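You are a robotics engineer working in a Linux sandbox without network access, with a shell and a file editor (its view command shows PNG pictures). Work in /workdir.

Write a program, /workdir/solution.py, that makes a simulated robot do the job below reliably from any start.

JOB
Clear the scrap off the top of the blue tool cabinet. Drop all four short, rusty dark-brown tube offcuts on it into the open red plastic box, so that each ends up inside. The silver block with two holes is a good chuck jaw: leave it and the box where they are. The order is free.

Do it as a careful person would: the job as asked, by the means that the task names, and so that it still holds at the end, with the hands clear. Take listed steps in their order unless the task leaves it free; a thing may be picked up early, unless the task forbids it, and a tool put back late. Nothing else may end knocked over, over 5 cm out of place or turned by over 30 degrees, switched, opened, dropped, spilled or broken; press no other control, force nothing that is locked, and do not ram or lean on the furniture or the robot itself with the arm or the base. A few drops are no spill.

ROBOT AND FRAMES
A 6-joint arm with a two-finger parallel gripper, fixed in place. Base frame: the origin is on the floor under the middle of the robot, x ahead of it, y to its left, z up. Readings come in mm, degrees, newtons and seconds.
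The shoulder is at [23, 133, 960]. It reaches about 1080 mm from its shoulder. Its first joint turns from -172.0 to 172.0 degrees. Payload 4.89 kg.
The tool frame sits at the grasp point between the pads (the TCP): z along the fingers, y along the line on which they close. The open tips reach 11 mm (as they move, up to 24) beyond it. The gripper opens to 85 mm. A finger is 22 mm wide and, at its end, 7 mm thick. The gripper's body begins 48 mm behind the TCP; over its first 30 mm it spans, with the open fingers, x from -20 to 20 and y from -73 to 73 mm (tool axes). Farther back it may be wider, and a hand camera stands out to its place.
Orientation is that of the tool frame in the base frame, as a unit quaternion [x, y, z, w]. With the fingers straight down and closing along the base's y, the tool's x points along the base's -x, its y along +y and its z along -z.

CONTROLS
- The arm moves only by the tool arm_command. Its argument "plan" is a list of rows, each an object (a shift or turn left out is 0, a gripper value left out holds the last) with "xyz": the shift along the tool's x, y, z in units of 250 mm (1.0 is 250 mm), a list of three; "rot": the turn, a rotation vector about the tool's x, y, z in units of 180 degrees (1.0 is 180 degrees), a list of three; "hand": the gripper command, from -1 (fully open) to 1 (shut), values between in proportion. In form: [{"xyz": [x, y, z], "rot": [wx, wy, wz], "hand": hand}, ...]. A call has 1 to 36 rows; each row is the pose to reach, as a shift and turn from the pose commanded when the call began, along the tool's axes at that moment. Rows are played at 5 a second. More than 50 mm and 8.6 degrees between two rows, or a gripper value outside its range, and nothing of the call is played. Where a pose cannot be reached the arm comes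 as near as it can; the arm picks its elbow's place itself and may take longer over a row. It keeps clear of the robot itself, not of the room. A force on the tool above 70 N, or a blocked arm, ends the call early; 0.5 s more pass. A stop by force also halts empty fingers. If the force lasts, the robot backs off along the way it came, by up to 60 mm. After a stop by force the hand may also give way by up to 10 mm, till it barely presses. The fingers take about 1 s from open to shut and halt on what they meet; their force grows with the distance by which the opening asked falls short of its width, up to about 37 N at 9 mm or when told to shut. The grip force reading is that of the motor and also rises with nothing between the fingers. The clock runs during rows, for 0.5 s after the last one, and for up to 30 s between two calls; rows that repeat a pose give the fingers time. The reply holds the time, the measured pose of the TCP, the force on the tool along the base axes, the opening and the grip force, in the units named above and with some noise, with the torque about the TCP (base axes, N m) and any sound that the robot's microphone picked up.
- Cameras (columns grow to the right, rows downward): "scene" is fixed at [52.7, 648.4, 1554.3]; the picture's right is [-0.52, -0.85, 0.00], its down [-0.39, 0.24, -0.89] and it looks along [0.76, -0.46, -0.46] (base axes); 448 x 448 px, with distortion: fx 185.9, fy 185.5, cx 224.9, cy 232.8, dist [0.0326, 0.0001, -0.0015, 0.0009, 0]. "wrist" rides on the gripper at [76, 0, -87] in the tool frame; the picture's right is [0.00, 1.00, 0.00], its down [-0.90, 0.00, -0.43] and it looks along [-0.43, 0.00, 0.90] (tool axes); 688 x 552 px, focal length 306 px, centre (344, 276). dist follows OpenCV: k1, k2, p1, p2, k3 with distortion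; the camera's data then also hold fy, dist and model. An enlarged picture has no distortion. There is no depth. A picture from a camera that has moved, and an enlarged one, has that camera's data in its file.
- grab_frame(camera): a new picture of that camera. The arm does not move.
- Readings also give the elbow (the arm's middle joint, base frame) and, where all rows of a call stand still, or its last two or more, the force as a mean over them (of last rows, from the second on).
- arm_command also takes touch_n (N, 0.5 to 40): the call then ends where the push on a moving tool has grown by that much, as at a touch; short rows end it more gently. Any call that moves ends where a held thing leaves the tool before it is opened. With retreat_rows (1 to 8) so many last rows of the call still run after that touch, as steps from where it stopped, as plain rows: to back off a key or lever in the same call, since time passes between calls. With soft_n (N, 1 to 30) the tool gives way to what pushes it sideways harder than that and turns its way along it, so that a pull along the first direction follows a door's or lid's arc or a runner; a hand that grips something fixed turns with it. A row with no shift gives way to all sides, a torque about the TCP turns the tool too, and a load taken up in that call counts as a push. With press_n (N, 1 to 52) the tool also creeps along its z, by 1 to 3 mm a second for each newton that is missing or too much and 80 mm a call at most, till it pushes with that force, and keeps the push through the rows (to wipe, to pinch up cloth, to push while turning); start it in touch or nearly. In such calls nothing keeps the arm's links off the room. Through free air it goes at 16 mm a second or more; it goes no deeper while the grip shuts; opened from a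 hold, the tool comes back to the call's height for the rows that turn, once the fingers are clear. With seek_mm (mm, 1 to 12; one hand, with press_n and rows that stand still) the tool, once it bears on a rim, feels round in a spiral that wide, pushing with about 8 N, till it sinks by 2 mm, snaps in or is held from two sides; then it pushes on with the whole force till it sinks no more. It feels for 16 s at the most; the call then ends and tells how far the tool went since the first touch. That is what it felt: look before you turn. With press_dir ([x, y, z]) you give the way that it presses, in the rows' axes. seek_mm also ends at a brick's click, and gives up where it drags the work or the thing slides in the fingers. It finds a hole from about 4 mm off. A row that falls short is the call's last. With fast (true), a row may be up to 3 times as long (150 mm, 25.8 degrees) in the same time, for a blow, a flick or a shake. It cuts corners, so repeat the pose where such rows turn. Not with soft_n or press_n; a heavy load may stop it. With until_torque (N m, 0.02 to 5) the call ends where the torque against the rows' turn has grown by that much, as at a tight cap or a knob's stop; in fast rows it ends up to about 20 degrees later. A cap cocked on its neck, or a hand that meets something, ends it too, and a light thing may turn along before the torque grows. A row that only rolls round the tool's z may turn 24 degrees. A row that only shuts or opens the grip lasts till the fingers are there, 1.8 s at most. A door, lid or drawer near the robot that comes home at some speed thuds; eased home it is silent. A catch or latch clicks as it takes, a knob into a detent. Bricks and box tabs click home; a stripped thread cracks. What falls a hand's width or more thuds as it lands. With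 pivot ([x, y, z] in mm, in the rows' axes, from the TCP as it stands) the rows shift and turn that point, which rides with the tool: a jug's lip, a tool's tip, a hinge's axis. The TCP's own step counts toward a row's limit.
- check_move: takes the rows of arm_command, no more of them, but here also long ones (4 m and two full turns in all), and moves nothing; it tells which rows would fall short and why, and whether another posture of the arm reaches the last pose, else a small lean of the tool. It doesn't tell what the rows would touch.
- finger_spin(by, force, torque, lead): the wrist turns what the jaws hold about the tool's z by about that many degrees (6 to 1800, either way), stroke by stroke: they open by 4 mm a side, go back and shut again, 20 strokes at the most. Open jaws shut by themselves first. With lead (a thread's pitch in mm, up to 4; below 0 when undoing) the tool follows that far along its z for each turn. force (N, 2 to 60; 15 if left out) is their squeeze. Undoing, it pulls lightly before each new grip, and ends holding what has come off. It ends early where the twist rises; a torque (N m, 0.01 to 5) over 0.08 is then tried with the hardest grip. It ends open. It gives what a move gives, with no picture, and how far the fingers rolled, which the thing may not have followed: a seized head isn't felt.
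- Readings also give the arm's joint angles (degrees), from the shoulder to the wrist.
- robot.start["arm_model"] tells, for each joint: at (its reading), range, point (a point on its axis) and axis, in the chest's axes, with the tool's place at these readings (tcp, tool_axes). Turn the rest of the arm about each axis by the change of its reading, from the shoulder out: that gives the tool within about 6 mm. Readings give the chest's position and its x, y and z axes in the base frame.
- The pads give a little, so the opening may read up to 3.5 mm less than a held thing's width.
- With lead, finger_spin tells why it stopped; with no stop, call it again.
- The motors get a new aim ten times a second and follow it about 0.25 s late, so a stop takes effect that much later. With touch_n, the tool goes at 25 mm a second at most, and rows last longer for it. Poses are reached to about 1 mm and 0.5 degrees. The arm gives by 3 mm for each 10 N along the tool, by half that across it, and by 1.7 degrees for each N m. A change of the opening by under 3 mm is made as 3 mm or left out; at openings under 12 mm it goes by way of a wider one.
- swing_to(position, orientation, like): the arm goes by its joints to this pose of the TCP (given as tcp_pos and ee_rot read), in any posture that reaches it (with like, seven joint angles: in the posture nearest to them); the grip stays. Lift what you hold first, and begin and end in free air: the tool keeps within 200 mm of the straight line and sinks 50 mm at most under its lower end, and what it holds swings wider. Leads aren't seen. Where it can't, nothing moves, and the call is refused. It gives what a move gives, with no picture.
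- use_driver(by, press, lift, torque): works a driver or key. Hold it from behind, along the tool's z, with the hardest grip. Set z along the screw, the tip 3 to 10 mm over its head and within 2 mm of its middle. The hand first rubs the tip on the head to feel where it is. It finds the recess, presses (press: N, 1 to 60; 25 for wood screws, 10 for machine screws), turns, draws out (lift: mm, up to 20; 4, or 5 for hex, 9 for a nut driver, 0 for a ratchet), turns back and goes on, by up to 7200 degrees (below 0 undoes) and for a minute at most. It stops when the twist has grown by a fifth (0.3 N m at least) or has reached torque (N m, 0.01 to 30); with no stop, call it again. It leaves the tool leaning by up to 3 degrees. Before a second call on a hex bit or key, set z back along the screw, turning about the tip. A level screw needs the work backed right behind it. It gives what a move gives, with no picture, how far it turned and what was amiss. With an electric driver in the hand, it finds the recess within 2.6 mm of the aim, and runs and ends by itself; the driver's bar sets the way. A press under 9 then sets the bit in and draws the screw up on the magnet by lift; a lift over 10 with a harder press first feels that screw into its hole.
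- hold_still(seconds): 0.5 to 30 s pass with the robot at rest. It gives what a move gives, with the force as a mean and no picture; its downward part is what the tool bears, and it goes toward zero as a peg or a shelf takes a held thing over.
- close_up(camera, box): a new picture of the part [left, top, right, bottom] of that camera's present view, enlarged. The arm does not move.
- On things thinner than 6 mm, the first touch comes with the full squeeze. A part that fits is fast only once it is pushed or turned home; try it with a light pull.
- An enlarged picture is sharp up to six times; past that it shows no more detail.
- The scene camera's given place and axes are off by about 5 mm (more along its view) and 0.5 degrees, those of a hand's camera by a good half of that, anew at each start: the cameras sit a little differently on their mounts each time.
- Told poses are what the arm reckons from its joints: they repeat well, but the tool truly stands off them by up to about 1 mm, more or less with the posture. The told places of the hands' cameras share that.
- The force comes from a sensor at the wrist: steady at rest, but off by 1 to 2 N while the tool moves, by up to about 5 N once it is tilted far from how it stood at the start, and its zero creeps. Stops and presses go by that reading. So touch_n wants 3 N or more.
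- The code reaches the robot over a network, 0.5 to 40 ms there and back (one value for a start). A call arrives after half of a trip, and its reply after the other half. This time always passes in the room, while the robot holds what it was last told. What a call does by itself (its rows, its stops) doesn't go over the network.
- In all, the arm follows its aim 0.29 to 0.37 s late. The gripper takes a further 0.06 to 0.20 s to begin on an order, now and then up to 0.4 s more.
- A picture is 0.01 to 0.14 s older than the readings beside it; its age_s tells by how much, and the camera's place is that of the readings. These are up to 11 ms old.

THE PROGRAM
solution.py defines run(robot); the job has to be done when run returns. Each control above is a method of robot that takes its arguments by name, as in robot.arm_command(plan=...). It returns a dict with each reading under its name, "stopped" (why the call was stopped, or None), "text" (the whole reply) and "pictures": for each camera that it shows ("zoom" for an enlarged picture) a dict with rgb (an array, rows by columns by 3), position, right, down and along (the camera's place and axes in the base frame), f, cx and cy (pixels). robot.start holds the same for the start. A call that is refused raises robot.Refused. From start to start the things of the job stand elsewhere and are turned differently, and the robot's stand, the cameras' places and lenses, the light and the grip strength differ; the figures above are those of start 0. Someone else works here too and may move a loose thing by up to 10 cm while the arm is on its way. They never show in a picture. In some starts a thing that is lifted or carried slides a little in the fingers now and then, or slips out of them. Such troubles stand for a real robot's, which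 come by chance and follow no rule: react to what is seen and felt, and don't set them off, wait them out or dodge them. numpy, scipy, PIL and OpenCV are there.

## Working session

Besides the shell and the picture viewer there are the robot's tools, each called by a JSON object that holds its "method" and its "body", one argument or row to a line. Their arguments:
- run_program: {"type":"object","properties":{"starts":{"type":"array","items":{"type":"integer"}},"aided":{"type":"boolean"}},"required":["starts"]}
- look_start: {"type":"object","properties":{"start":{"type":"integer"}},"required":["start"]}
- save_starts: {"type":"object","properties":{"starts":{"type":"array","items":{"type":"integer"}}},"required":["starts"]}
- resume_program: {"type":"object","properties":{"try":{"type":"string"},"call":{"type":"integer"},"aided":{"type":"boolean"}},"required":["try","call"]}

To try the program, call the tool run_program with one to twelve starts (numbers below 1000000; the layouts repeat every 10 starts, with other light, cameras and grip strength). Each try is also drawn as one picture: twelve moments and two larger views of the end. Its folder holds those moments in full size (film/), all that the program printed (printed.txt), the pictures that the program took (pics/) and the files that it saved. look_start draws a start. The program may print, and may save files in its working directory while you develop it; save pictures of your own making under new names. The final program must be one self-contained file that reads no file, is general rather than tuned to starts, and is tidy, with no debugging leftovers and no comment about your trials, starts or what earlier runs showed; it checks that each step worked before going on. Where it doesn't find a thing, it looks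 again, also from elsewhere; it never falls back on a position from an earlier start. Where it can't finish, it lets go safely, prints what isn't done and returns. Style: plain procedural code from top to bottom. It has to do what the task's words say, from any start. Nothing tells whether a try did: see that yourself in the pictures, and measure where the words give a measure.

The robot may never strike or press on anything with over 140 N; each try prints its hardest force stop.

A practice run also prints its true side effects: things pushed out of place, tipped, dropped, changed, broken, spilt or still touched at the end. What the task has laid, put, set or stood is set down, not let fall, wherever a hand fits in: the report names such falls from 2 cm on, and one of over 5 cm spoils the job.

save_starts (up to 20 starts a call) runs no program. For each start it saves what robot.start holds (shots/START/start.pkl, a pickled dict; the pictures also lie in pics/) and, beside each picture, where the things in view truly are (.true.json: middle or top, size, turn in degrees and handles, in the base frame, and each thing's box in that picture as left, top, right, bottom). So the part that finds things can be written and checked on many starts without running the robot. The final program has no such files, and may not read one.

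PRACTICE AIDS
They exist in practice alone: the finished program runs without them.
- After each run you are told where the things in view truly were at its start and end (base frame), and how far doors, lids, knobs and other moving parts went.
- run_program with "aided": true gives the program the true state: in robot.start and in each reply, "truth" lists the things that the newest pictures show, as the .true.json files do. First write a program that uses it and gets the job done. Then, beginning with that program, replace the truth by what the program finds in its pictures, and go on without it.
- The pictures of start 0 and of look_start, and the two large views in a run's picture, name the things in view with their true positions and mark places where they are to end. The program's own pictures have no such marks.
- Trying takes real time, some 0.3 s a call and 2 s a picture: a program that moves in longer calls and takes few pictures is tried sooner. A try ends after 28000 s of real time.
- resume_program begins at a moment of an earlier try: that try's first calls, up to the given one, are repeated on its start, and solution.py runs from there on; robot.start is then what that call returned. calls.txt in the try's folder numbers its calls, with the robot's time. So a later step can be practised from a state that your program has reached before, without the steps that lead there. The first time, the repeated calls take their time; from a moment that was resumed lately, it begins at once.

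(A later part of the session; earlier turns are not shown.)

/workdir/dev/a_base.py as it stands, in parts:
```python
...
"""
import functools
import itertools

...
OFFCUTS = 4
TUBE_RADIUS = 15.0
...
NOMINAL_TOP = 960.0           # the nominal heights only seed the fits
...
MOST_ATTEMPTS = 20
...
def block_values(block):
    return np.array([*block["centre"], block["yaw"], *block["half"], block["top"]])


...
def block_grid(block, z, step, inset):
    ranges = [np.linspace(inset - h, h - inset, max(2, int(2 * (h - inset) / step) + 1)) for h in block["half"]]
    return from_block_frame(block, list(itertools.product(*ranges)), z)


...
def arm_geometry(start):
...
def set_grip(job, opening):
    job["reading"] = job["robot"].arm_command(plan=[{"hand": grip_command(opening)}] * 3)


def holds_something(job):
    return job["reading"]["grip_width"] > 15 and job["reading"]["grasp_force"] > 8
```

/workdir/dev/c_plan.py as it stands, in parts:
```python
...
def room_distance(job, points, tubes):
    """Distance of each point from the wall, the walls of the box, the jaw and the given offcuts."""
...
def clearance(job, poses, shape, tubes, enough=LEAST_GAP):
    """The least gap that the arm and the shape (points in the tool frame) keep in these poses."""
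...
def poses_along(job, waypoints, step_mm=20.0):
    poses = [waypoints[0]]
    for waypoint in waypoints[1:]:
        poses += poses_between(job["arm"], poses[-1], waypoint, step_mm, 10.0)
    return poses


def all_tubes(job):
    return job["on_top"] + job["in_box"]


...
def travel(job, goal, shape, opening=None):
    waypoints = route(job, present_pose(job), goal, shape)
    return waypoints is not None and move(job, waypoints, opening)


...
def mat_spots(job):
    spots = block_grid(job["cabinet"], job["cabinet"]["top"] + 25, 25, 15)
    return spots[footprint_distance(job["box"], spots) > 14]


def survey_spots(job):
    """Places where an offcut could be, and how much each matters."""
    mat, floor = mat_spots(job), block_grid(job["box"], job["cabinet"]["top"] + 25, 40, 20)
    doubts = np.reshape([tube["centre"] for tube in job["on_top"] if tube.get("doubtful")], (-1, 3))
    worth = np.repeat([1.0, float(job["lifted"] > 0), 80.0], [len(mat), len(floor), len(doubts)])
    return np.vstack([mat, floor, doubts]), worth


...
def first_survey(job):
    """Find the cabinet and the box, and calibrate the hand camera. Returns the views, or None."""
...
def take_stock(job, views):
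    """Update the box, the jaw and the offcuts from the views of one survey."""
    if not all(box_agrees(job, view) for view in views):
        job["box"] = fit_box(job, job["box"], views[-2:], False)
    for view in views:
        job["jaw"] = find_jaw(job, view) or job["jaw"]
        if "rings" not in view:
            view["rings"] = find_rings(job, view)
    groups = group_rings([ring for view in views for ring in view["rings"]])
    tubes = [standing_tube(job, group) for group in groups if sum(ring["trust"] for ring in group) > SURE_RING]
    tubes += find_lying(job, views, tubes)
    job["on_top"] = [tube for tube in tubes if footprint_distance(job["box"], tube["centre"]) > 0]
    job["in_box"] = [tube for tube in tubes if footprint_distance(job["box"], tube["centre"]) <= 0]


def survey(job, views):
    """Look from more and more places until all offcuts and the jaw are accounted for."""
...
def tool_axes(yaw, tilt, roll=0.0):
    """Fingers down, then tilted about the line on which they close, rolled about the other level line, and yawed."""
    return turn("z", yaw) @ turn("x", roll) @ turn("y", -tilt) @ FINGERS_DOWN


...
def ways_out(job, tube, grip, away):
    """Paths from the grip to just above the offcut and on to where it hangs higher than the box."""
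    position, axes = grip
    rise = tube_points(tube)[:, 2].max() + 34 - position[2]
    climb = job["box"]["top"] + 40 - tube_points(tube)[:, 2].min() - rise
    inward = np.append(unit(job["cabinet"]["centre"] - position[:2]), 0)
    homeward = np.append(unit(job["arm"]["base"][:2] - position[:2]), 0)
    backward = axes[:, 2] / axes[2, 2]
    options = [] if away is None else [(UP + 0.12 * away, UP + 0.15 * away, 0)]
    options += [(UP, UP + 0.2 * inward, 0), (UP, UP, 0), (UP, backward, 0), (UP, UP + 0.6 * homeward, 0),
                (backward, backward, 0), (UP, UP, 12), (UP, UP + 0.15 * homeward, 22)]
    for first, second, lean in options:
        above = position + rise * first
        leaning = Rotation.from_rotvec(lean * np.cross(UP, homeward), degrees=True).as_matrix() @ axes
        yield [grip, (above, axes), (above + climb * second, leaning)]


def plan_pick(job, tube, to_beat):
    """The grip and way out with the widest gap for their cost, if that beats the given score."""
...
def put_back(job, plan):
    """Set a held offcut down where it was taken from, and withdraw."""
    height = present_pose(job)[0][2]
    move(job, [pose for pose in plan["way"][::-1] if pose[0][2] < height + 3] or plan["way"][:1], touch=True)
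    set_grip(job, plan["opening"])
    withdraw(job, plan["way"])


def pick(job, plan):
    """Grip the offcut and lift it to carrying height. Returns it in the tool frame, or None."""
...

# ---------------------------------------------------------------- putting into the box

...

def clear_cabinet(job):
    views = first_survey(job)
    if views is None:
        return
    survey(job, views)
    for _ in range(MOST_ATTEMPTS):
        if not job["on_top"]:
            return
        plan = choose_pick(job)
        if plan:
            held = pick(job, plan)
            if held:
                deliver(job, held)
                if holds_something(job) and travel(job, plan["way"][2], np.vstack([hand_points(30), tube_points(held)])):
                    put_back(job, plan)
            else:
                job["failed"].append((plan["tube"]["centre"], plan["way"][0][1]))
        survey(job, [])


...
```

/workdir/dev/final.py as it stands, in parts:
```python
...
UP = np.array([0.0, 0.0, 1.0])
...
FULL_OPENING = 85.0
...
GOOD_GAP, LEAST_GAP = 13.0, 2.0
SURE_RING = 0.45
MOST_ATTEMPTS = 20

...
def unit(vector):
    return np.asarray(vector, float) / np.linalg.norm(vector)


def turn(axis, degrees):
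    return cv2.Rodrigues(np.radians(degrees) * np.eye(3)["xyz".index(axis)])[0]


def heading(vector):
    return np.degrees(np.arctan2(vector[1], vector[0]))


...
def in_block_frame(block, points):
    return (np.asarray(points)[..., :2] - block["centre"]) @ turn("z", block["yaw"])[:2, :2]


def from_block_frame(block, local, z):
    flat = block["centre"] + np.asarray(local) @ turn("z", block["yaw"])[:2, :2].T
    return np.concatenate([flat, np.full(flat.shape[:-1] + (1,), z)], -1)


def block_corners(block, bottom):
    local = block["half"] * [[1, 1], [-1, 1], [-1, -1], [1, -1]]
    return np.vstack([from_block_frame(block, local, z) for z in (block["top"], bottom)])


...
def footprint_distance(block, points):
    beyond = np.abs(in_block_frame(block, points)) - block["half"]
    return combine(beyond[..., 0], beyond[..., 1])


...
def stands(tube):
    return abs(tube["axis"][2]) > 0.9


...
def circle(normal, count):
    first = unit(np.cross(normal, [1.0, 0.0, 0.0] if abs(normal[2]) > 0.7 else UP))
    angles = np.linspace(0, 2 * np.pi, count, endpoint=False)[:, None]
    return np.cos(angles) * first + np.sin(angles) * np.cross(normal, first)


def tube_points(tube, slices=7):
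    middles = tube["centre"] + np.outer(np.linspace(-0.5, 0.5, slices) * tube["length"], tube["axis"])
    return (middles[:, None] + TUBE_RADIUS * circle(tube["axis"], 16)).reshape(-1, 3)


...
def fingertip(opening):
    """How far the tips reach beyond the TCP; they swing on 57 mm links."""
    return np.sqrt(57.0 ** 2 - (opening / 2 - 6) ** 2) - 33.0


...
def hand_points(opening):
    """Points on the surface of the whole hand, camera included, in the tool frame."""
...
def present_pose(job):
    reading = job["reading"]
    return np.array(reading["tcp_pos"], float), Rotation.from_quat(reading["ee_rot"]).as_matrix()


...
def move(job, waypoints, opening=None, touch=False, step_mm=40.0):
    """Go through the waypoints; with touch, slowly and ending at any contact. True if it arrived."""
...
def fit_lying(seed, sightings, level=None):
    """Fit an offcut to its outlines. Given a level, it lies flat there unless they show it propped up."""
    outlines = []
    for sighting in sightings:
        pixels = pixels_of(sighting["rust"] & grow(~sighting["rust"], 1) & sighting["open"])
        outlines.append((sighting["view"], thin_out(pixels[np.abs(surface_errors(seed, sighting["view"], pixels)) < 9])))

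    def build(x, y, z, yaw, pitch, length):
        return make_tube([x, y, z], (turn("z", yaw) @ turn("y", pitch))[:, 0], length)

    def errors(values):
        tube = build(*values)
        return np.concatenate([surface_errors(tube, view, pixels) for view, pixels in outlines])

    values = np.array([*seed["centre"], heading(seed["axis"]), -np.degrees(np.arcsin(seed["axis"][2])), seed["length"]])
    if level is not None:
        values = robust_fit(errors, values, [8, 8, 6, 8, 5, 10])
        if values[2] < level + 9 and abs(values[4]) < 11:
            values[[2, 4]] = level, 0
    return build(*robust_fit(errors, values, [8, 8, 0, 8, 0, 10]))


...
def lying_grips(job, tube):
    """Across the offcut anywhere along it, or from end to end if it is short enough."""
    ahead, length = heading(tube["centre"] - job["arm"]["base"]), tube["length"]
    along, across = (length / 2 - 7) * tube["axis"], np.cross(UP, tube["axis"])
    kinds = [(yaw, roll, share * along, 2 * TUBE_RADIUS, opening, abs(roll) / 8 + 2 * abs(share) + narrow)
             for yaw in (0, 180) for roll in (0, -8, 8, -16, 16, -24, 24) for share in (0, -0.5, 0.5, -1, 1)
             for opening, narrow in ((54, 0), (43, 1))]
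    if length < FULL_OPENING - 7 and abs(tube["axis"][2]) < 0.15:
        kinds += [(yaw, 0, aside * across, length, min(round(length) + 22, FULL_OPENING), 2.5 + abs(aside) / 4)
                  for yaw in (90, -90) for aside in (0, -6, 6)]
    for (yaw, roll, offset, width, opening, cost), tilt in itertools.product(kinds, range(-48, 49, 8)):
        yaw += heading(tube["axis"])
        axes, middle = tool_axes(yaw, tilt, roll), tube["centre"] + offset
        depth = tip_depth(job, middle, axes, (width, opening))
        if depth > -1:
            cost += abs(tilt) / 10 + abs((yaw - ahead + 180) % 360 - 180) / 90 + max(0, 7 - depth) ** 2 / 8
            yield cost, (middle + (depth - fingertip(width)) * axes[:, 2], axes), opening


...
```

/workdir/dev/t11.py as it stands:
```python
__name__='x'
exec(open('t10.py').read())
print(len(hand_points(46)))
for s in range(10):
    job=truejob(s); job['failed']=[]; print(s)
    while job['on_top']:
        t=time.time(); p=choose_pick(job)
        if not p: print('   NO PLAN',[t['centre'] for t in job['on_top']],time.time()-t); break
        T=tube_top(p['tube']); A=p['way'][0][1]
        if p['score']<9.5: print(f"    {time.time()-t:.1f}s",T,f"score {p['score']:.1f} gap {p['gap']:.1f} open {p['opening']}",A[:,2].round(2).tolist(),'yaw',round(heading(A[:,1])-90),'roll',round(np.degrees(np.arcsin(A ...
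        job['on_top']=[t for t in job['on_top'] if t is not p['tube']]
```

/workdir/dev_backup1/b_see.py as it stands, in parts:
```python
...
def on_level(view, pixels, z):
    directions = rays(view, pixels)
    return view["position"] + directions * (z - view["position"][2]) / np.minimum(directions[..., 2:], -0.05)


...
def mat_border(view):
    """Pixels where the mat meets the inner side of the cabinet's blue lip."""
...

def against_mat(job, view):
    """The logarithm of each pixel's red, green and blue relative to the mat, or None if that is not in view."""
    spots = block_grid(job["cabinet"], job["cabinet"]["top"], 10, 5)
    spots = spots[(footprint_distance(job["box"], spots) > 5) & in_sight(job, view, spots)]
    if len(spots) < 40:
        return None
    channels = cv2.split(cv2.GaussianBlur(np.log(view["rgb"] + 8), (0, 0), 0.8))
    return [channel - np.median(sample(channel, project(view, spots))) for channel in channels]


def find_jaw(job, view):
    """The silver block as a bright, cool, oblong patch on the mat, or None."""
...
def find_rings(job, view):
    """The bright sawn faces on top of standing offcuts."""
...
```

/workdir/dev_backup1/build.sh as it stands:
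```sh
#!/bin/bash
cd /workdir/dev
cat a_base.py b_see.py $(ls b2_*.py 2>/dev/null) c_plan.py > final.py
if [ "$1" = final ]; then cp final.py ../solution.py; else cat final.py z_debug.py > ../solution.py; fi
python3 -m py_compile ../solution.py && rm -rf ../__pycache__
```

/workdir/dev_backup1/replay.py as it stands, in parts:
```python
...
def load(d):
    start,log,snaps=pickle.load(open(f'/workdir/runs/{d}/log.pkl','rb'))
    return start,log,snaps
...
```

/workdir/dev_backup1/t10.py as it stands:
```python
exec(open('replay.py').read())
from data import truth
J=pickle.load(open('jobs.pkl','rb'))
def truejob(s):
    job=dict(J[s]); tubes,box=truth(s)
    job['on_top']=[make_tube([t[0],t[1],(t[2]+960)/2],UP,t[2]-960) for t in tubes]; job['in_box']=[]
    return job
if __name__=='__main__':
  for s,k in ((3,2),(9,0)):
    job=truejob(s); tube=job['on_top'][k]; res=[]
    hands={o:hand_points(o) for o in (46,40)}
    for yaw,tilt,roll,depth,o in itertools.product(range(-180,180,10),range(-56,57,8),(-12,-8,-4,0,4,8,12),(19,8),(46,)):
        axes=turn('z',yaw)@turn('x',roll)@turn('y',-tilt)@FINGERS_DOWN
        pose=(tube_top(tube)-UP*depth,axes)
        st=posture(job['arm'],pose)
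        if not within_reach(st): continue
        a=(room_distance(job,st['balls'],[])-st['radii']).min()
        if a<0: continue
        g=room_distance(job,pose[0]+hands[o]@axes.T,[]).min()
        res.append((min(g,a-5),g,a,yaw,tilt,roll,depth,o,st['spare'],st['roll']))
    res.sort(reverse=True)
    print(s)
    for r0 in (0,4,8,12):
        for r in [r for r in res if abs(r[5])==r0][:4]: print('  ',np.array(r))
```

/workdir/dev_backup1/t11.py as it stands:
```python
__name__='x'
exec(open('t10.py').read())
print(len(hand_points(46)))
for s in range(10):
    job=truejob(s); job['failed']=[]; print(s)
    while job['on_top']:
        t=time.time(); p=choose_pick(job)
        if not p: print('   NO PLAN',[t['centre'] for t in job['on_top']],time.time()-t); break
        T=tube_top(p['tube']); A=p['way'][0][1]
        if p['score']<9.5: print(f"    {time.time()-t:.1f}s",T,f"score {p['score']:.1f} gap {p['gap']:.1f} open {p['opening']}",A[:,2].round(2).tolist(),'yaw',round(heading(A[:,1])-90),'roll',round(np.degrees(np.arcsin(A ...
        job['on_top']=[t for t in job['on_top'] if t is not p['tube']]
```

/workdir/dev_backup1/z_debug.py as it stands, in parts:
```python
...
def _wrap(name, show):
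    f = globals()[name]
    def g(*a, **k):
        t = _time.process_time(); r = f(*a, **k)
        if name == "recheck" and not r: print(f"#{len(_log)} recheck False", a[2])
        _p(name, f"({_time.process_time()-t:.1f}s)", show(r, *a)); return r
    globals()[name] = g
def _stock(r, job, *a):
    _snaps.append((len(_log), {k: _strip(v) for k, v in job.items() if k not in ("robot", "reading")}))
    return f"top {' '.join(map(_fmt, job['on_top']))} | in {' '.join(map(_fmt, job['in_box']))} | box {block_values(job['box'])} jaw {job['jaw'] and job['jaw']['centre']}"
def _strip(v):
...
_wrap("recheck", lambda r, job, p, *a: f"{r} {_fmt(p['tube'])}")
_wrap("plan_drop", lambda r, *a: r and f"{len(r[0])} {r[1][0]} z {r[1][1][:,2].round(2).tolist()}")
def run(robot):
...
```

```bash
cd /workdir/dev && python3 - <<'EOF'
s=open('c_plan.py').read()
s=s.replace('''    inward = np.append(unit(job["cabinet"]["centre"] - position[:2]), 0)
''','''    inner = job["cabinet"]["half"] - 110
    inward = from_block_frame(job["cabinet"], in_block_frame(job["cabinet"], position).clip(-inner, inner), position[2]) - position
''')
s=s.replace('''    options += [(UP, UP + 0.2 * inward, 0), (UP, UP, 0),''','''    options += [(UP, UP + inward / climb, 0), (UP, UP + 0.4 * inward / climb, 0), (UP, UP, 0),''')
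s=s.replace('''(UP, UP, 0), (UP, backward, 0), (UP, UP + 0.6 * homeward, 0),
                (backward, backward, 0),''','''(UP, UP, 0), (UP, backward, 0),
                (UP, UP + 0.6 * homeward, 0), (backward, backward, 0),''')
b=s.index('# ---------------------------------------------------------------- putting into the box')
s=s[:b]+'''# ---------------------------------------------------------------- freeing an offcut that cannot be gripped

def push_path(job, tube, direction, stroke, others):
    """Poses in which the shut fingers come down behind an offcut, shove it along and rise again; or None."""
    hand, height = hand_points(0), job["box"]["top"] + 60 - job["cabinet"]["top"]
    behind = tube["centre"] + direction * (((tube_points(tube) - tube["centre"]) @ direction).min() - 22)
    best, best_gap = None, LEAST_GAP
    for yaw, tilt, aside in itertools.product((90, -90), range(-32, 33, 8), (0, -5, 5)):
        axes = tool_axes(heading(direction) + yaw, tilt)
        start = behind + aside * np.cross(UP, direction) - (fingertip(0) - 6) * axes[:, 2]
        start[2] = job["cabinet"]["top"] + 4 - (hand @ axes[2]).min()
        end = start + (stroke + 10) * direction
        path = [(position, axes) for position in (start + height * UP, start, end, end - 8 * direction + height * UP)]
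        gap = clearance(job, poses_along(job, path, 30), hand, others, best_gap)
        if gap > best_gap and footprint_distance(job["cabinet"], np.array([start, end]) + 20 * axes[:, 2]).max() < -15:
            best, best_gap = path, gap
    return best


def plan_push(job):
    """The shortest shove that brings an offcut to a place where it can be gripped."""
    for stroke, tube in itertools.product((40, 80, 130, 190), job["on_top"]):
        others, points = [other for other in all_tubes(job) if other is not tube], tube_points(tube)
        allowed = min(room_distance(job, points, others).min() - 1, GOOD_GAP)
        for direction in circle(UP, 36):
            swept = np.vstack([points + step * direction for step in range(10, stroke + 1, 10)])
            if (not stands(tube) and abs(direction @ tube["axis"]) < 0.9 or room_distance(job, swept, others).min() < allowed
                    or footprint_distance(job["cabinet"], swept).max() > -3):
                continue
            moved = dict(tube, centre=tube["centre"] + stroke * direction)
            path = plan_pick(dict(job, on_top=others), moved, 2.0) and push_path(job, tube, direction, stroke, others)
            if path:
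                return path
    return None


def push(job, path):
    if travel(job, path[0], hand_points(FULL_OPENING), 0):
        move(job, path[1:3], touch=True)
        position, axes = present_pose(job)
        move(job, [(position + path[3][0] - path[2][0], axes)], step_mm=25)


'''+s[b:]
open('c_plan.py','w').write(s)
EOF
./build.sh; cat > t18.py <<'EOF'
__name__='x'
exec(open('t10.py').read())
n=ok=0
for f in (1,2):
  for s,t,score in pickle.load(open(f'lying_{f}.pkl','rb')):
    if score is None:
        job=truejob(s); job['failed']=[]; job['on_top']=[t]
        slot=t['centre'][0]>block_corners(job['box'],0)[:,0].max()-5 and t['centre'][1]<block_corners(job['box'],0)[:,1].max()
        if slot and n%4: n+=1; continue
        t0=time.time(); p=plan_push(job); n+=1
        print(s,'slot' if slot else '',t['length'],t['centre'][:2],f"@{heading(t['axis']):.0f} {time.time()-t0:.0f}s",p and (p[1][0],p[2][0],p[1][1][:,2]),flush=True)
EOF
python3 t18.py; python3 t11.py
```

```text
0 slot 50.0 [ 951.6 -179.2] @115 3s None
1  90.0 [901.7 -15.1] @179 5s None
1  50.0 [909.  -10.4] @167 10s None
1  90.0 [751.4 -15.4] @180 4s (array([818.5,  -3.3, 991.1]), array([728.5,  -3.3, 991.1]), array([-0. , -0.4, -0.9]))
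2 slot 58.0 [ 789.8 -338.6] @90 6s None
2 slot 74.0 [ 814.7 -250.4] @156 0s None
2  90.0 [785.4 -76.4] @146 5s None
3  90.0 [557.  -92.8] @90 3s None
3 slot 50.0 [ 920.5 -166. ] @-90 8s None
3  90.0 [753.8 -23.4] @180 7s (array([820.9,  -9. , 992.9]), array([680.9,  -9. , 992.9]), array([-0. , -0.5, -0.8]))
3 slot 90.0 [ 937.2 -115.3] @73 3s None
4 slot 50.0 [ 795.9 -326.4] @90 5s None
4 slot 50.0 [ 809.1 -364.5] @19 1s None
6  90.0 [827.5 -24.7] @-180 5s None
6  90.0 [ 683.4 -462.3] @-180 0s None
9 slot 58.0 [ 828.4 -280.4] @127 5s None
9 slot 58.0 [ 835.6 -402. ] @-53 2s None
9 slot 58.0 [ 836.1 -435.1] @122 0s None
2 slot 74.0 [ 829.  -172.8] @136 0s None
2  74.0 [627.3  -1.6] @25 3s (array([565.5,  -6.6, 987.7]), array([615.5,  -6.6, 987.7]), array([ 0.,  0., -1.]))
2 slot 74.0 [ 808.8 -414.8] @111 1s None
3 slot 90.0 [ 924.6 -114. ] @84 8s None
4 slot 50.0 [ 847.5 -449.7] @150 0s None
4 slot 90.0 [ 813.4 -300.7] @67 5s None
6  74.0 [799.1 -16.2] @165 2s (array([737.5,  -9. , 990.1]), array([787.5,  -9. , 990.1]), array([-0. , -0.4, -0.9]))
6  74.0 [909.5  29.1] @93 2s None
8  90.0 [ 726.9 -471. ] @8 13s None
8  58.0 [ 717.  -463.6] @-166 7s None
8  90.0 [ 690.3 -130.1] @-178 9s None
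8  50.0 [ 903.1 -474.8] @93 0s None
8  90.0 [ 688.5 -118.3] @176 2s (array([ 757.8, -118.1,  989.1]), array([ 708.5, -109.4,  989.1]), array([-0.1, -0.4, -0.9]))
9 slot 50.0 [ 819.3 -353.3] @-87 7s None
9 slot 90.0 [ 846.7 -311. ] @41 1s None
2212
0
1
2
3
    0.4s [ 959.   27. 1050.] score 9.0 gap 10.9 open 58 [0.4, 0.08, -0.91] yaw 12 roll 0 depth 30 [ 865.6   26.7 1233.8] [0.4, 0.08, -0.91]
4
    0.6s [ 553.  -51. 1018.] score 8.4 gap 10.8 open 58 [0.03, -0.41, -0.91] yaw -86 roll 0 depth 27 [ 553.   -51.  1203.4] [0.03, -0.41, -0.91]
5
6
    0.7s [ 690.   -4. 1050.] score 9.0 gap 13.0 open 58 [0.07, -0.4, -0.91] yaw -80 roll 0 depth 19 [ 690.    -4.  1241.9] [0.07, -0.4, -0.91]
7
8
9
    1.6s [ 885. -228. 1010.] score 5.5 gap 7.0 open 46 [0.16, -0.23, -0.96] yaw -55 roll 0 depth 19 [ 857.2 -228.1 1203.7] [0.16, -0.23, -0.96]
```

```bash
cd /workdir/dev && python3 - <<'EOF'
s=open('b_see.py').read()
s=s.replace('''def against_mat(job, view):''','''def widen_cabinet(cabinet, view):
    """Move out a side of the mat that the box hid at first, if this view shows it."""
    local = in_block_frame(cabinet, on_level(view, mat_border(view), cabinet["top"]))
    for k, sign in itertools.product((0, 1), (1, -1)):
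        beyond = sign * local[np.abs(local[:, 1 - k]) < cabinet["half"][1 - k] - 15, k] - cabinet["half"][k]
        beyond = beyond[np.abs(beyond - 60) < 90]
        if len(beyond) > 40 and np.quantile(beyond, 0.1) > max(20, np.quantile(beyond, 0.9) - 10):
            growth = np.median(beyond) / 2 * np.eye(2)[k]
            return dict(cabinet, centre=from_block_frame(cabinet, sign * growth, 0)[:2], half=cabinet["half"] + growth)
    return cabinet


def against_mat(job, view):''')
open('b_see.py','w').write(s)
s=open('c_plan.py').read()
s=s.replace('''    mat, floor = mat_spots(job), block_grid(job["box"], job["cabinet"]["top"] + 25, 40, 20)
''','''    level = job["cabinet"]["top"] + 25
    mat, floor, around = mat_spots(job), block_grid(job["box"], level, 40, 20), block_grid(job["box"], level, 40, -45)
    around = around[footprint_distance(job["cabinet"], around) > 15]
''')
s=s.replace('''    worth = np.repeat([1.0, float(job["lifted"] > 0), 80.0], [len(mat), len(floor), len(doubts)])
    return np.vstack([mat, floor, doubts]), worth
''','''    places = mat, floor, around, doubts
    return np.vstack(places), np.repeat([1.0, float(job["lifted"] > 0), 0.3, 80.0], [len(spots) for spots in places])
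''')
s=s.replace('''        job["jaw"] = find_jaw(job, view) or job["jaw"]
        if "rings" not in view:
            view["rings"] = find_rings(job, view)
''','''        if "rings" not in view:
            job["cabinet"] = widen_cabinet(job["cabinet"], view)
            job["jaw"] = find_jaw(job, view) or job["jaw"]
            view["rings"] = find_rings(job, view)
''')
a=s.index('def clear_cabinet')
s=s[:a]+'''def move_one(job):
    """Make one attempt to get an offcut into the box, or at least to free one. False if there is no way."""
    plan = choose_pick(job)
    if plan is None:
        path = plan_push(job)
        if path:
            push(job, path)
        return path is not None
    held = pick(job, plan)
    if held is None:
        job["failed"].append((plan["tube"]["centre"], plan["way"][0][1]))
        return True
    deliver(job, held)
    if holds_something(job):
        travel(job, plan["way"][2], np.vstack([hand_points(2 * TUBE_RADIUS), tube_points(held)]))
        put_back(job, plan)
    return True


def clear_cabinet(job):
    views, idle = first_survey(job), 0
    if views is None:
        return
    survey(job, views)
    for _ in range(MOST_ATTEMPTS):
        if idle == 3 or not job["on_top"] and len(job["in_box"]) >= OFFCUTS:
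            return
        idle = 0 if move_one(job) else idle + 1
        survey(job, [])


def let_go(job):
    """After a refused call: set down whatever is in the hand and rise clear of the cabinet."""
    position, axes = present_pose(job)
    if holds_something(job):
        move(job, [(position + (job["cabinet"]["top"] - position[2]) * UP, axes)], touch=True)
        set_grip(job, min(job["reading"]["grip_width"] + 19, FULL_OPENING))
    move(job, [(position + max(0, NOMINAL_TOP + 300 - position[2]) * UP, axes)], touch=True)


def run(robot):
    job = {"robot": robot, "reading": robot.start, "arm": arm_geometry(robot.start), "mount": np.zeros(6),
           "cabinet": None, "box": None, "jaw": None, "on_top": [], "in_box": [], "lifted": 0, "failed": []}
    try:
        clear_cabinet(job)
    except robot.Refused as refusal:
        print(f"The robot refused a call: {refusal}")
        with contextlib.suppress(robot.Refused):
            let_go(job)
    if not job["cabinet"]:
        print("Not done: the cabinet with the red box was not found; no offcut was moved.")
    elif job["on_top"] or len(job["in_box"]) < OFFCUTS:
        print(f"Not done: {len(job['in_box'])} of {OFFCUTS} offcuts seen in the box, {len(job['on_top'])} on the cabinet.")
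    else:
        print(f"Done: all {OFFCUTS} offcuts are in the box.")
'''
open('c_plan.py','w').write(s)
s=open('a_base.py').read()
s=s.replace('import functools\n','import contextlib\nimport functools\n')
open('a_base.py','w').write(s)
s=open('z_debug.py').read()
s=s.replace('''_wrap("plan_drop"''','''_wrap("plan_push", lambda r, *a: (print("push", r and (r[1][0], r[2][0])), r and (r[1][0], r[2][0]))[1])
_wrap("plan_drop"''')
s=s.replace('''| box {block_values(job['box'])}''','''| cab {block_values(job['cabinet'])[[0,1,3,4]]} box {block_values(job['box'])}''')
open('z_debug.py','w').write(s)
EOF
./build.sh
cat > x_lay2.py <<'EOF'


# practice only: the longest offcut is laid down and rolled against the box
_deliver = deliver
_stage = [0]
def deliver(job, held):
    if held["length"] < 82 or _stage[0] > 1:
        return _deliver(job, held)
    shape = np.vstack([hand_points(58), tube_points(held)])
    y = block_corners(job["box"], 0)[:, 1].max()
    if abs(held["axis"][2]) > 0.5:
        axes = tool_axes(0, held["tilt"] + 40)
        spot = np.array([620.0, y + 110, job["cabinet"]["top"] - (shape @ axes[2]).min() + 6])
        travel(job, (spot + 210 * UP, axes), shape); move(job, [(spot, axes)]); set_grip(job, 70); move(job, [(spot + 210 * UP, axes)])
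        return
    _stage[0] = 2
    axes = tool_axes(0, held["tilt"])
    spot = np.array([XX, y + 74, job["cabinet"]["top"] - (shape @ axes[2]).min() + 1])
    travel(job, (spot + 210 * UP, axes), shape); move(job, [(spot, axes)], touch=True); set_grip(job, 50); move(job, [(spot + 210 * UP, axes)])
    axes = tool_axes(-90, 16)
    p = np.array([XX, y + 74, job["cabinet"]["top"] + 30 + 26.0])
    q = np.array([XX, y + 112, job["cabinet"]["top"] + 32.0])
    if job["jaw"]["centre"][1] - y < 135 and abs(job["jaw"]["centre"][0] - XX) < 110: q[2] += 0
    move(job, [(q + 210 * UP, axes)], 0); move(job, [(q, axes), (q - [0, 66, 0], axes)], touch=True)
    move(job, [(present_pose(job)[0] + [0, 10, 210], axes)])
XX = 700.0
_choose = choose_pick
def choose_pick(job):
    small = [t for t in job["on_top"] if t["length"] < 82]
    return _choose(job) if not small else max((plan_pick(job, t, 0.0) for t in small), key=lambda p: p["score"] if p else -1)
EOF
sed -i 's/^XX = 700.0/XX = 760.0/' x_lay2.py
python3 - <<'EOF'
__name__='x'
import os; os.chdir('/workdir/dev')
exec(open('t10.py').read())
for s in range(10): j=truejob(s); print(s,j['jaw']['centre'],block_corners(j['box'],0)[:,1].max().round())
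EOF
```

```text
0 [750.1  73.5] -47.0
1 [803.7  89.7] -31.0
2 [615.  39.] -81.0
3 [748.4  80.2] -39.0
4 [585.   39.5] -83.0
5 [735.3  88.7] -31.0
6 [727.4  41.2] -40.0
7 [815.9  -8.8] -130.0
8 [734.8 -10.8] -137.0
9 [698.8  73.9] -47.0
```

```bash
cd /workdir/dev && sed -i 's/^    y = block_corners(job\["box"\], 0)\[:, 1\].max()/&\n    XX = job["jaw"]["centre"][0] - 85/' x_lay2.py && sed -i 's/spot = np.array(\[620.0, y + 110/spot = np.array([XX - 30, y + 110/' x_lay2.py && cat final.py x_lay2.py z_debug.py > ../solution.py
```

```text
(no output)
```

{"method": "run_program", "body": {
  "starts": [38,41]
}}

```text
start 38: the program ran to its end; ended at 495 s after 165 calls; force stops 0; side effects: none; picture: runs/012_start38/film.png
truly, at the start (base frame, mm): rusty offcut middle [780.0, -88.0, 985.0], turned -26.0 degrees; scrap box middle [705.0, -293.0, 1045.0], turned -87.0 degrees; rusty offcut middle [625.0, 74.0, 989.0], turned -156.0 degrees; rusty offcut middle [891.0, -27.0, 1005.0], turned -49.0 degrees; rusty offcut middle [626.0, -2.0, 997.0], turned -63.0 degrees
truly, at the end (base frame, mm): rusty offcut middle [797.0, -330.0, 989.0], turned -28.0 degrees; scrap box middle [705.0, -293.0, 1045.0], turned -87.0 degrees; rusty offcut middle [717.0, -252.0, 993.0], turned -156.0 degrees; rusty offcut middle [732.0, -126.0, 975.0], turned -88.0 degrees; rusty offcut middle [638.0, -257.0, 1001.0], turned -63.0 degrees; soft chuck jaw middle [735.0, -10.0, 980.0], turned 0.0 degrees
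truly, parts that move: top tool cabinet drawer slides from 0 (shut) to 375 (open) mm: 0 at the start, 0 to 0 on the way, 0 at the end; second tool cabinet drawer slides from 0 (shut) to 375 (open) mm: 0 at the start, 0 to 0 on the way, 0 at the end; third tool cabinet drawer slides from 0 (shut) to 375 (open) mm: 0 at the start, 0 to 0 on the way, 0 at the end; fourth tool cabinet drawer slides from 0 (shut) to 375 (open) mm: 0 at the start, 0 to 0 on the way, 0 at the end
#65 t=175.8 [621.2, -24.2, 1023.9] w=0.0 f=[0.8, 1.6, -0.7] stopped in row 7: the held thing left the tool; the commanded pose is now the measured one 
#80 t=211.8 [603.3, -28.8, 1083.9] w=0.0 f=[-0.5, -0.7, -0.7] stopped in row 5: the held thing left the tool; the commanded pose is now the measured one 
#95 t=246.9 [607.0, -39.1, 1127.7] w=0.0 f=[-0.9, -0.7, 0.3] stopped in row 7: the held thing left the tool; the commanded pose is now the measured one 
push (array([ 574.8, -121.1,  991.1]), array([ 663.4, -105.4,  991.1]))
#139 t=395.8 [678.2, -97.1, 1066.7] w=0.0 f=[-0.3, 0.8, 0.0] stopped in row 4: the held thing left the tool; the commanded pose is now the measured one 
push None
push None
push None
Not done: 3 of 4 offcuts seen in the box, 1 on the cabinet.

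start 41: the program ran to its end; ended at 385 s after 128 calls; force stops 0; side effects: none; picture: runs/012_start41/film.png
truly, at the start (base frame, mm): rusty offcut middle [864.0, 208.0, 985.0], turned -98.0 degrees; scrap box middle [814.0, -230.0, 1045.0], turned 0.0 degrees; rusty offcut middle [563.0, 45.0, 989.0], turned -176.0 degrees; rusty offcut middle [939.0, 205.0, 1005.0], turned -158.0 degrees; rusty offcut middle [569.0, 128.0, 997.0], turned -8.0 degrees
truly, at the end (base frame, mm): rusty offcut middle [802.0, -141.0, 989.0], turned -99.0 degrees; scrap box middle [814.0, -231.0, 1045.0], turned 0.0 degrees; rusty offcut middle [777.0, -192.0, 993.0], turned -145.0 degrees; rusty offcut middle [804.0, -297.0, 979.0], turned -176.0 degrees; rusty offcut middle [892.0, -142.0, 1001.0], turned -38.0 degrees
truly, parts that move: top tool cabinet drawer slides from 0 (shut) to 375 (open) mm: 0 at the start, 0 to 0 on the way, 0 at the end; second tool cabinet drawer slides from 0 (shut) to 375 (open) mm: 0 at the start, 0 to 0 on the way, 0 at the end; third tool cabinet drawer slides from 0 (shut) to 375 (open) mm: 0 at the start, 0 to 0 on the way, 0 at the end; fourth tool cabinet drawer slides from 0 (shut) to 375 (open) mm: 0 at the start, 0 to 0 on the way, 0 at the end
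push (array([790.3,  -2.2, 992.1]), array([700.3,  -2.2, 992.1]))
Done: all 4 offcuts are in the box.
```

```bash
cd /workdir/runs && grep -v grab_frame 012_start38/log.txt | awk '/#5[0-9] /{p=1} p' | grep -E "choose_pick|left the tool|plan_push|rows=3 |recheck|take_stock" | cut -c1-210 | sed 's/| in .*//' | head -70
```

```text
  #51 t=140.1 rows=3  tcp=[796.9, -330.2, 996.0] w=48.9 g=0.0 f=[0.0, 0.2, 0.4]  
take_stock (0.9s) top S[ 889.5  -27.6 1007.2]L92 
choose_pick (0.4s) S[ 889.5  -27.6 1007.2]L92 score 11.8 gap 12.5 open 58 z [0.14, -0.0, -0.99] yaw -2 [ 889.5  -27.6 1023.4] [ 817.9  -27.9 1233.3]
recheck (0.3s) True S[ 889.8  -27.3 1007.2]L92
recheck (0.5s) True S[ 889.3  -27.1 1007.2]L92
  #62 t=169.0 rows=3  tcp=[888.7, -27.5, 1022.9] w=29.6 g=44.1 f=[-0.6, -0.5, 0.6]  
  #65 t=175.8 rows=7  tcp=[621.2, -24.2, 1023.9] w=0.0 g=11.0 f=[0.8, 1.6, -0.7] stopped in row 7: the held thing left the tool; the commanded pose is now the measured one 
  #66 t=178.0 rows=3  tcp=[621.2, -24.2, 1024.0] w=70.5 g=0.1 f=[0.5, 1.6, -0.6]  
take_stock (0.7s) top L[606.6 -28.1 976. ]L91@2 
take_stock (0.6s) top L[606.9 -30.8 976. ]L91@2 
choose_pick (0.3s) L[606.9 -30.8 976. ]L91@2 score 12.0 gap 12.0 open 54 z [0.0, 0.0, -1.0] yaw 2 [606.9 -30.8 987.3] [ 606.9  -30.8 1197.2]
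recheck (0.4s) True L[606.  -29.4 976. ]L91@2
recheck (0.5s) True L[603.6 -29.1 976. ]L91@3
  #78 t=208.4 rows=3 touch tcp=[603.6, -29.3, 987.3] w=54.3 g=0.1 f=[-1.0, -0.5, -0.3]  
  #79 t=210.4 rows=3  tcp=[603.6, -29.3, 987.4] w=29.6 g=43.6 f=[-1.3, 0.0, -0.1]  
  #80 t=211.8 rows=10  tcp=[603.3, -28.8, 1083.9] w=0.0 g=26.6 f=[-0.5, -0.7, -0.7] stopped in row 5: the held thing left the tool; the commanded pose is now the measured one 
  #81 t=213.7 rows=3  tcp=[603.4, -28.8, 1083.8] w=54.3 g=0.2 f=[-0.7, -0.8, -0.7]  
take_stock (0.7s) top L[607.8 -36.7 976. ]L91@3 
take_stock (0.6s) top L[607.9 -38.8 976. ]L92@3 
choose_pick (0.4s) L[607.9 -38.8 976. ]L92@3 score 8.9 gap 12.0 open 54 z [0.0, 0.0, -1.0] yaw -177 [607.9 -38.8 987.3] [ 607.9  -38.8 1197.2]
recheck (0.4s) True L[607.7 -37.9 976. ]L92@3
recheck (0.5s) True L[607.2 -38.3 976. ]L92@3
  #93 t=243.3 rows=3 touch tcp=[607.3, -37.9, 987.4] w=54.3 g=0.1 f=[-0.9, -0.1, -0.5]  
  #94 t=245.1 rows=3  tcp=[607.3, -37.8, 987.5] w=29.1 g=43.8 f=[-0.8, 0.0, -0.5]  
  #95 t=246.9 rows=10  tcp=[607.0, -39.1, 1127.7] w=0.0 g=32.2 f=[-0.9, -0.7, 0.3] stopped in row 7: the held thing left the tool; the commanded pose is now the measured one 
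  #96 t=248.9 rows=3  tcp=[607.0, -39.1, 1127.7] w=53.6 g=0.1 f=[-0.8, -0.5, 0.0]  
take_stock (1.0s) top L[611.7 -35.1 976. ]L91@-0 
take_stock (0.8s) top L[611.7 -36.8 976. ]L91@-1 
choose_pick (0.4s) L[611.7 -36.8 976. ]L91@-1 score 7.3 gap 12.0 open 54 z [-0.41, 0.01, -0.91] yaw -1 [617.8 -36.9 989.7] [ 617.8  -36.9 1199.6]
recheck (0.4s) True L[612.3 -35.4 976. ]L91@-0
recheck (0.6s) True L[611.6 -34.6 976. ]L91@1
  #108 t=284.0 rows=3 touch tcp=[618.2, -34.2, 990.1] w=54.3 g=0.1 f=[-1.5, -1.2, 0.0]  
  #109 t=286.0 rows=3  tcp=[618.2, -34.2, 990.1] w=29.6 g=44.0 f=[-1.2, -0.8, 0.3]  
  #111 t=289.8 rows=3  tcp=[649.2, -60.9, 1200.4] w=29.6 g=43.6 f=[-1.9, -0.3, -1.5]  
  #113 t=300.5 rows=3  tcp=[650.4, -60.6, 991.6] w=49.9 g=0.0 f=[-1.1, -0.6, -0.1]  
take_stock (1.0s) top L[ 644.  -121.4  976. ]L89@1 
take_stock (0.8s) top L[ 644.3 -121.2  976. ]L89@0 
choose_pick (0.4s) None
plan_push (8.3s) (array([ 574.8, -121.1,  991.1]), array([ 663.4, -105.4,  991.1]))
take_stock (0.8s) top  
take_stock (0.6s) top L[ 722.1 -110.8  976. ]L90@1 
choose_pick (0.4s) L[ 722.1 -110.8  976. ]L90@1 score 0.9 gap 2.2 open 43 z [0.15, -0.4, -0.9] yaw 1 [ 680.8 -102.2  996.8] [ 680.8 -102.2 1206.6]
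recheck (0.4s) True L[ 720.7 -110.6  976. ]L90@1
recheck (0.4s) True L[ 719.4 -108.6  976. ]L90@-3
  #137 t=392.8 rows=3 touch tcp=[678.7, -97.6, 997.0] w=43.2 g=0.1 f=[0.3, 1.2, 0.5]  
  #138 t=394.6 rows=3  tcp=[678.7, -97.6, 997.7] w=28.9 g=44.0 f=[0.0, 1.4, 2.3]  
  #139 t=395.8 rows=11  tcp=[678.2, -97.1, 1066.7] w=0.0 g=25.8 f=[-0.3, 0.8, 0.0] stopped in row 4: the held thing left the tool; the commanded pose is now the measured one 
  #140 t=397.6 rows=3  tcp=[678.4, -97.3, 1066.6] w=43.7 g=0.0 f=[-0.3, 0.3, 0.4]  
take_stock (0.8s) top L[ 732.1 -127.   976. ]L89@3 
take_stock (0.6s) top L[ 732.4 -127.   976. ]L89@3 
choose_pick (0.4s) None
plan_push (11.1s) None
take_stock (0.8s) top L[ 732.5 -127.2  976. ]L89@3 
take_stock (0.6s) top L[ 732.7 -127.3  976. ]L88@3 
choose_pick (0.4s) None
plan_push (11.7s) None
take_stock (0.7s) top L[ 732.4 -127.   976. ]L89@3 
take_stock (0.6s) top L[ 732.8 -126.9  976. ]L88@3 
choose_pick (0.3s) None
plan_push (11.8s) None
take_stock (0.8s) top L[ 732.  -127.1  976. ]L89@3 
take_stock (0.6s) top L[ 731.7 -128.3  985.3]L86@3 
```

```bash
cd /workdir/dev && python3 - <<'EOF'
s=open('c_plan.py').read()
s=s.replace("        if depth > -1:\n","        if depth > 1.5:\n")
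a=s.index('def push_path'); b=s.index('def push(job')
s=s[:a]+'''def push_path(job, tube, direction, stroke, others):
    """Poses in which the shut fingers come down behind an offcut, shove it along and rise again; or None."""
    hand, height = hand_points(0), job["box"]["top"] + 60 - job["cabinet"]["top"]
    facing = direction if stands(tube) else unit(tube["axis"] * [1, 1, 0] * (direction @ tube["axis"]))
    behind = tube["centre"] + facing * (((tube_points(tube) - tube["centre"]) @ facing).min() - 22)
    best, best_gap = None, LEAST_GAP
    for yaw, tilt, aside in itertools.product((90, -90), range(-40, 41, 8), (0, -5, 5)):
        axes = tool_axes(heading(facing) + yaw, tilt)
        start = behind + aside * np.cross(UP, facing) - (fingertip(0) - 6) * axes[:, 2]
        start[2] = job["cabinet"]["top"] + 4 - (hand @ axes[2]).min()
        touch = start + 10 * facing
        end = touch + stroke * direction
        path = [(position, axes) for position in (start + height * UP, start, touch, end, end - 8 * facing + height * UP)]
        gap = clearance(job, poses_along(job, path, 30), hand, others, best_gap) - abs(aside) / 5
        if gap > best_gap and footprint_distance(job["cabinet"], np.array([start, end]) + 20 * axes[:, 2]).max() < -15:
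            best, best_gap = path, gap
    return best


def plan_push(job):
    """The shortest shove that brings an offcut to a place where it is easier to grip."""
    for stroke, tube in itertools.product((40, 80, 130, 190, 250), job["on_top"]):
        others, points = [other for other in all_tubes(job) if other is not tube], tube_points(tube)
        allowed = min(room_distance(job, points, others).min() - 1, GOOD_GAP)
        angles = range(0, 360, 30) if stands(tube) else np.add.outer([0, 4, -4, 12, -12, 22, -22], [0, 180]).ravel()
        for angle in angles:
            direction = turn("z", heading(tube["axis"]) + angle)[:, 0]
            swept = np.vstack([points + step * direction for step in range(10, stroke + 1, 10)])
            if room_distance(job, swept, others).min() < allowed or footprint_distance(job["cabinet"], swept).max() > 0:
                continue
            moved = dict(tube, centre=tube["centre"] + stroke * direction)
            path = plan_pick(dict(job, on_top=others), moved, 2 * POOR_SCORE) and push_path(job, tube, direction, stroke, others)
            if path:
                return path
    return None


'''+s[b:]
s=s.replace('''        move(job, path[1:3], touch=True)
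        position, axes = present_pose(job)
        move(job, [(position + path[3][0] - path[2][0], axes)], step_mm=25)
''','''        move(job, path[1:-1], touch=True)
        position, axes = present_pose(job)
        move(job, [(position + path[-1][0] - path[-2][0], axes)], step_mm=25)
''')
s=s.replace('''    if plan is None:
        path = plan_push(job)
        if path:
            push(job, path)
        return path is not None
    held''','''    path = (plan is None or plan["score"] < POOR_SCORE) and job["pushes"] < MOST_PUSHES and plan_push(job)
    if path:
        job["pushes"] += 1
        push(job, path)
        return True
    if plan is None:
        return False
    held''')
s=s.replace('''"on_top": [], "in_box": [], "lifted": 0, "failed": []}''','''"on_top": [], "in_box": [],
           "lifted": 0, "pushes": 0, "failed": []}''')
open('c_plan.py','w').write(s)
s=open('a_base.py').read()
s=s.replace("MOST_ATTEMPTS = 20","POOR_SCORE = 2.0\nMOST_ATTEMPTS, MOST_PUSHES = 24, 5")
open('a_base.py','w').write(s)
s=open('b2_lying.py').read()
s=s.replace("values[2] < level + 9 and","values[2] < level + 16 and")
open('b2_lying.py','w').write(s)
s=open('z_debug.py').read()
s=s.replace("r[2][0]","r[3][0]")
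open('z_debug.py','w').write(s)
EOF
./build.sh; sed -i 's/p\[2\]\[0\]/p[3][0]/; s/if slot and n%4: n+=1; continue/if slot: continue/' t18.py; python3 t18.py; cat final.py x_lay2.py z_debug.py > ../solution.py
```

```text
1  90.0 [901.7 -15.1] @179 7s None
1  50.0 [909.  -10.4] @167 16s None
1  90.0 [751.4 -15.4] @180 3s (array([818.5,  -3.6, 991.1]), array([728.5,  -3.1, 991.1]), array([-0. , -0.4, -0.9]))
2  90.0 [785.4 -76.4] @146 3s None
3  90.0 [557.  -92.8] @90 3s (array([ 545.3, -159.7,  992.2]), array([ 560.5, -112.8,  992.2]), array([ 0.6, -0. , -0.8]))
3  90.0 [753.8 -23.4] @180 5s (array([820.9,  -9.5, 992.9]), array([680.9,  -8.5, 992.9]), array([-0. , -0.5, -0.8]))
6  90.0 [827.5 -24.7] @-180 6s None
6  90.0 [ 683.4 -462.3] @-180 1s None
2  74.0 [627.3  -1.6] @25 3s (array([573.8, -26.5, 989.8]), array([622.9, -20.3, 989.8]), array([ 0.1, -0.3, -1. ]))
6  74.0 [799.1 -16.2] @165 6s None
6  74.0 [909.5  29.1] @93 4s None
8  90.0 [ 726.9 -471. ] @8 8s None
8  58.0 [ 717.  -463.6] @-166 9s None
8  90.0 [ 690.3 -130.1] @-178 7s (array([ 622.9, -120.3,  989.1]), array([751.6, -67. , 989.1]), array([ 0. , -0.4, -0.9]))
8  50.0 [ 903.1 -474.8] @93 0s None
8  90.0 [ 688.5 -118.3] @176 3s (array([ 756.2, -111.2,  989.1]), array([710.4, -92.7, 989.1]), array([-0. , -0.4, -0.9]))
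```

```bash
cd /workdir/dev && python3 - <<'EOF'
s=open('c_plan.py').read()
s=s.replace('''def plan_push(job):
    """The shortest shove that brings an offcut to a place where it is easier to grip."""
    for stroke, tube in itertools.product((40, 80, 130, 190, 250), job["on_top"]):''','''def plan_push(job, score):
    """The shortest shove that brings an offcut to a place with a good grip, or at least one of twice this score."""
    for wanted, stroke, tube in itertools.product((2 * POOR_SCORE, 2 * score), (40, 80, 130, 190, 250), job["on_top"]):''')
s=s.replace("moved, 2 * POOR_SCORE) and","moved, wanted) and")
s=s.replace('''    path = (plan is None or plan["score"] < POOR_SCORE) and job["pushes"] < MOST_PUSHES and plan_push(job)
''','''    score = plan["score"] if plan else 0.0
    path = score < POOR_SCORE and job["pushes"] < MOST_PUSHES and plan_push(job, score)
''')
open('c_plan.py','w').write(s)
EOF
./build.sh; cat final.py x_lay2.py z_debug.py > ../solution.py
```

```text
(no output)
```

{"method": "run_program", "body": {
  "starts": [38,48,43]
}}

```text
start 38: the program ran to its end; ended at 417 s after 146 calls; force stops 0; side effects: none; picture: runs/013_start38/film.png
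truly, at the start (base frame, mm): rusty offcut middle [780.0, -88.0, 985.0], turned -26.0 degrees; scrap box middle [705.0, -293.0, 1045.0], turned -87.0 degrees; rusty offcut middle [625.0, 74.0, 989.0], turned -156.0 degrees; rusty offcut middle [891.0, -27.0, 1005.0], turned -49.0 degrees; rusty offcut middle [626.0, -2.0, 997.0], turned -63.0 degrees
truly, at the end (base frame, mm): rusty offcut middle [799.0, -333.0, 989.0], turned -26.0 degrees; scrap box middle [705.0, -293.0, 1045.0], turned -87.0 degrees; rusty offcut middle [713.0, -253.0, 993.0], turned -167.0 degrees; rusty offcut middle [620.0, -373.0, 979.0], turned 146.0 degrees; rusty offcut middle [638.0, -256.0, 1001.0], turned -59.0 degrees
truly, parts that move: top tool cabinet drawer slides from 0 (shut) to 375 (open) mm: 0 at the start, 0 to 0 on the way, 0 at the end; second tool cabinet drawer slides from 0 (shut) to 375 (open) mm: 0 at the start, 0 to 0 on the way, 0 at the end; third tool cabinet drawer slides from 0 (shut) to 375 (open) mm: 0 at the start, 0 to 0 on the way, 0 at the end; fourth tool cabinet drawer slides from 0 (shut) to 375 (open) mm: 0 at the start, 0 to 0 on the way, 0 at the end
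#31 t=84.0 [623.7, 20.0, 1201.5] w=0.0 f=[-0.7, -0.1, -0.6] stopped in row 11: the held thing left the tool; the commanded pose is now the measured one 
push (array([ 721.3, -109.9,  990.1]), array([636.8, -80.9, 990.1]))
#123 recheck False True
Done: all 4 offcuts are in the box.

start 48: the program ran to its end; ended at 770 s after 224 calls; force stops 0; side effects: none; picture: runs/013_start48/film.png
truly, at the start (base frame, mm): rusty offcut middle [780.0, -88.0, 985.0], turned -26.0 degrees; scrap box middle [705.0, -293.0, 1045.0], turned -87.0 degrees; rusty offcut middle [625.0, 74.0, 989.0], turned -156.0 degrees; rusty offcut middle [891.0, -27.0, 1005.0], turned -49.0 degrees; rusty offcut middle [626.0, -2.0, 997.0], turned -63.0 degrees
truly, at the end (base frame, mm): rusty offcut middle [769.0, -280.0, 979.0], turned 1.0 degrees; scrap box middle [705.0, -295.0, 1045.0], turned -87.0 degrees; rusty offcut middle [616.0, -342.0, 979.0], turned -170.0 degrees; rusty offcut middle [557.0, -135.0, 975.0], turned -85.0 degrees; rusty offcut middle [667.0, -254.0, 979.0], turned -49.0 degrees; soft chuck jaw middle [735.0, -9.0, 980.0], turned 1.0 degrees; top tool cabinet drawer middle [611.0, -200.0, 872.0], slid to 0.0 (shut 0.0, open 375.0)
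truly, parts that move: top tool cabinet drawer slides from 0 (shut) to 375 (open) mm: 0 at the start, 0 to 0 on the way, 0 at the end; second tool cabinet drawer slides from 0 (shut) to 375 (open) mm: 0 at the start, 0 to 0 on the way, 0 at the end; third tool cabinet drawer slides from 0 (shut) to 375 (open) mm: 0 at the start, 0 to 0 on the way, 0 at the end; fourth tool cabinet drawer slides from 0 (shut) to 375 (open) mm: 0 at the start, 0 to 0 on the way, 0 at the end
#13 t=33.3 [626.4, -1.7, 1176.6] w=0.0 f=[0.1, 0.1, -0.3] stopped in row 8: the held thing left the tool; the commanded pose is now the measured one 
#23 recheck False True
#35 t=94.0 [598.1, 19.6, 1203.4] w=0.0 f=[0.1, -0.2, -0.3] stopped in row 11: the held thing left the tool; the commanded pose is now the measured one 
#50 t=133.3 [779.7, -87.1, 1100.6] w=0.0 f=[-0.4, -0.1, -0.5] stopped in row 6: the held thing left the tool; the commanded pose is now the measured one 
push (array([ 719.8, -113.7,  993.1]), array([635.4, -84.3, 993.1]))
#160 recheck False True
#174 t=503.9 [617.9, -93.5, 1039.8] w=0.0 f=[-0.3, -0.1, -0.6] stopped in row 3: the held thing left the tool; the commanded pose is now the measured one 
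push (array([645.4, -88.5, 992.2]), array([596. , -88.7, 992.2]))
push None
#198 t=638.7 [577.6, -94.3, 1066.3] w=0.0 f=[-0.7, 0.1, 0.0] stopped in row 4: the held thing left the tool; the commanded pose is now the measured one 
push None
push None
push None
Not done: 3 of 4 offcuts seen in the box, 1 on the cabinet.

start 43: the program ran to its end; ended at 380 s after 129 calls; force stops 0; side effects: none; picture: runs/013_start43/film.png
truly, at the start (base frame, mm): rusty offcut middle [719.0, 156.0, 985.0], turned 99.0 degrees; scrap box middle [760.0, -241.0, 1045.0], turned 0.0 degrees; rusty offcut middle [579.0, 103.0, 989.0], turned -89.0 degrees; rusty offcut middle [959.0, 27.0, 1005.0], turned -81.0 degrees; rusty offcut middle [634.0, 65.0, 997.0], turned -8.0 degrees
truly, at the end (base frame, mm): scrap box middle [760.0, -242.0, 1045.0], turned 0.0 degrees; rusty offcut middle [748.0, -256.0, 993.0], turned -83.0 degrees; rusty offcut middle [813.0, -350.0, 979.0], turned 66.0 degrees
truly, parts that move: top tool cabinet drawer slides from 0 (shut) to 375 (open) mm: 0 at the start, 0 to 0 on the way, 0 at the end; second tool cabinet drawer slides from 0 (shut) to 375 (open) mm: 0 at the start, 0 to 0 on the way, 0 at the end; third tool cabinet drawer slides from 0 (shut) to 375 (open) mm: 0 at the start, 0 to 0 on the way, 0 at the end; fourth tool cabinet drawer slides from 0 (shut) to 375 (open) mm: 0 at the start, 0 to 0 on the way, 0 at the end
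#26 recheck False True
push (array([731. ,  -3.2, 990.1]), array([681.6, -10.9, 990.1]))
Done: all 4 offcuts are in the box.
```

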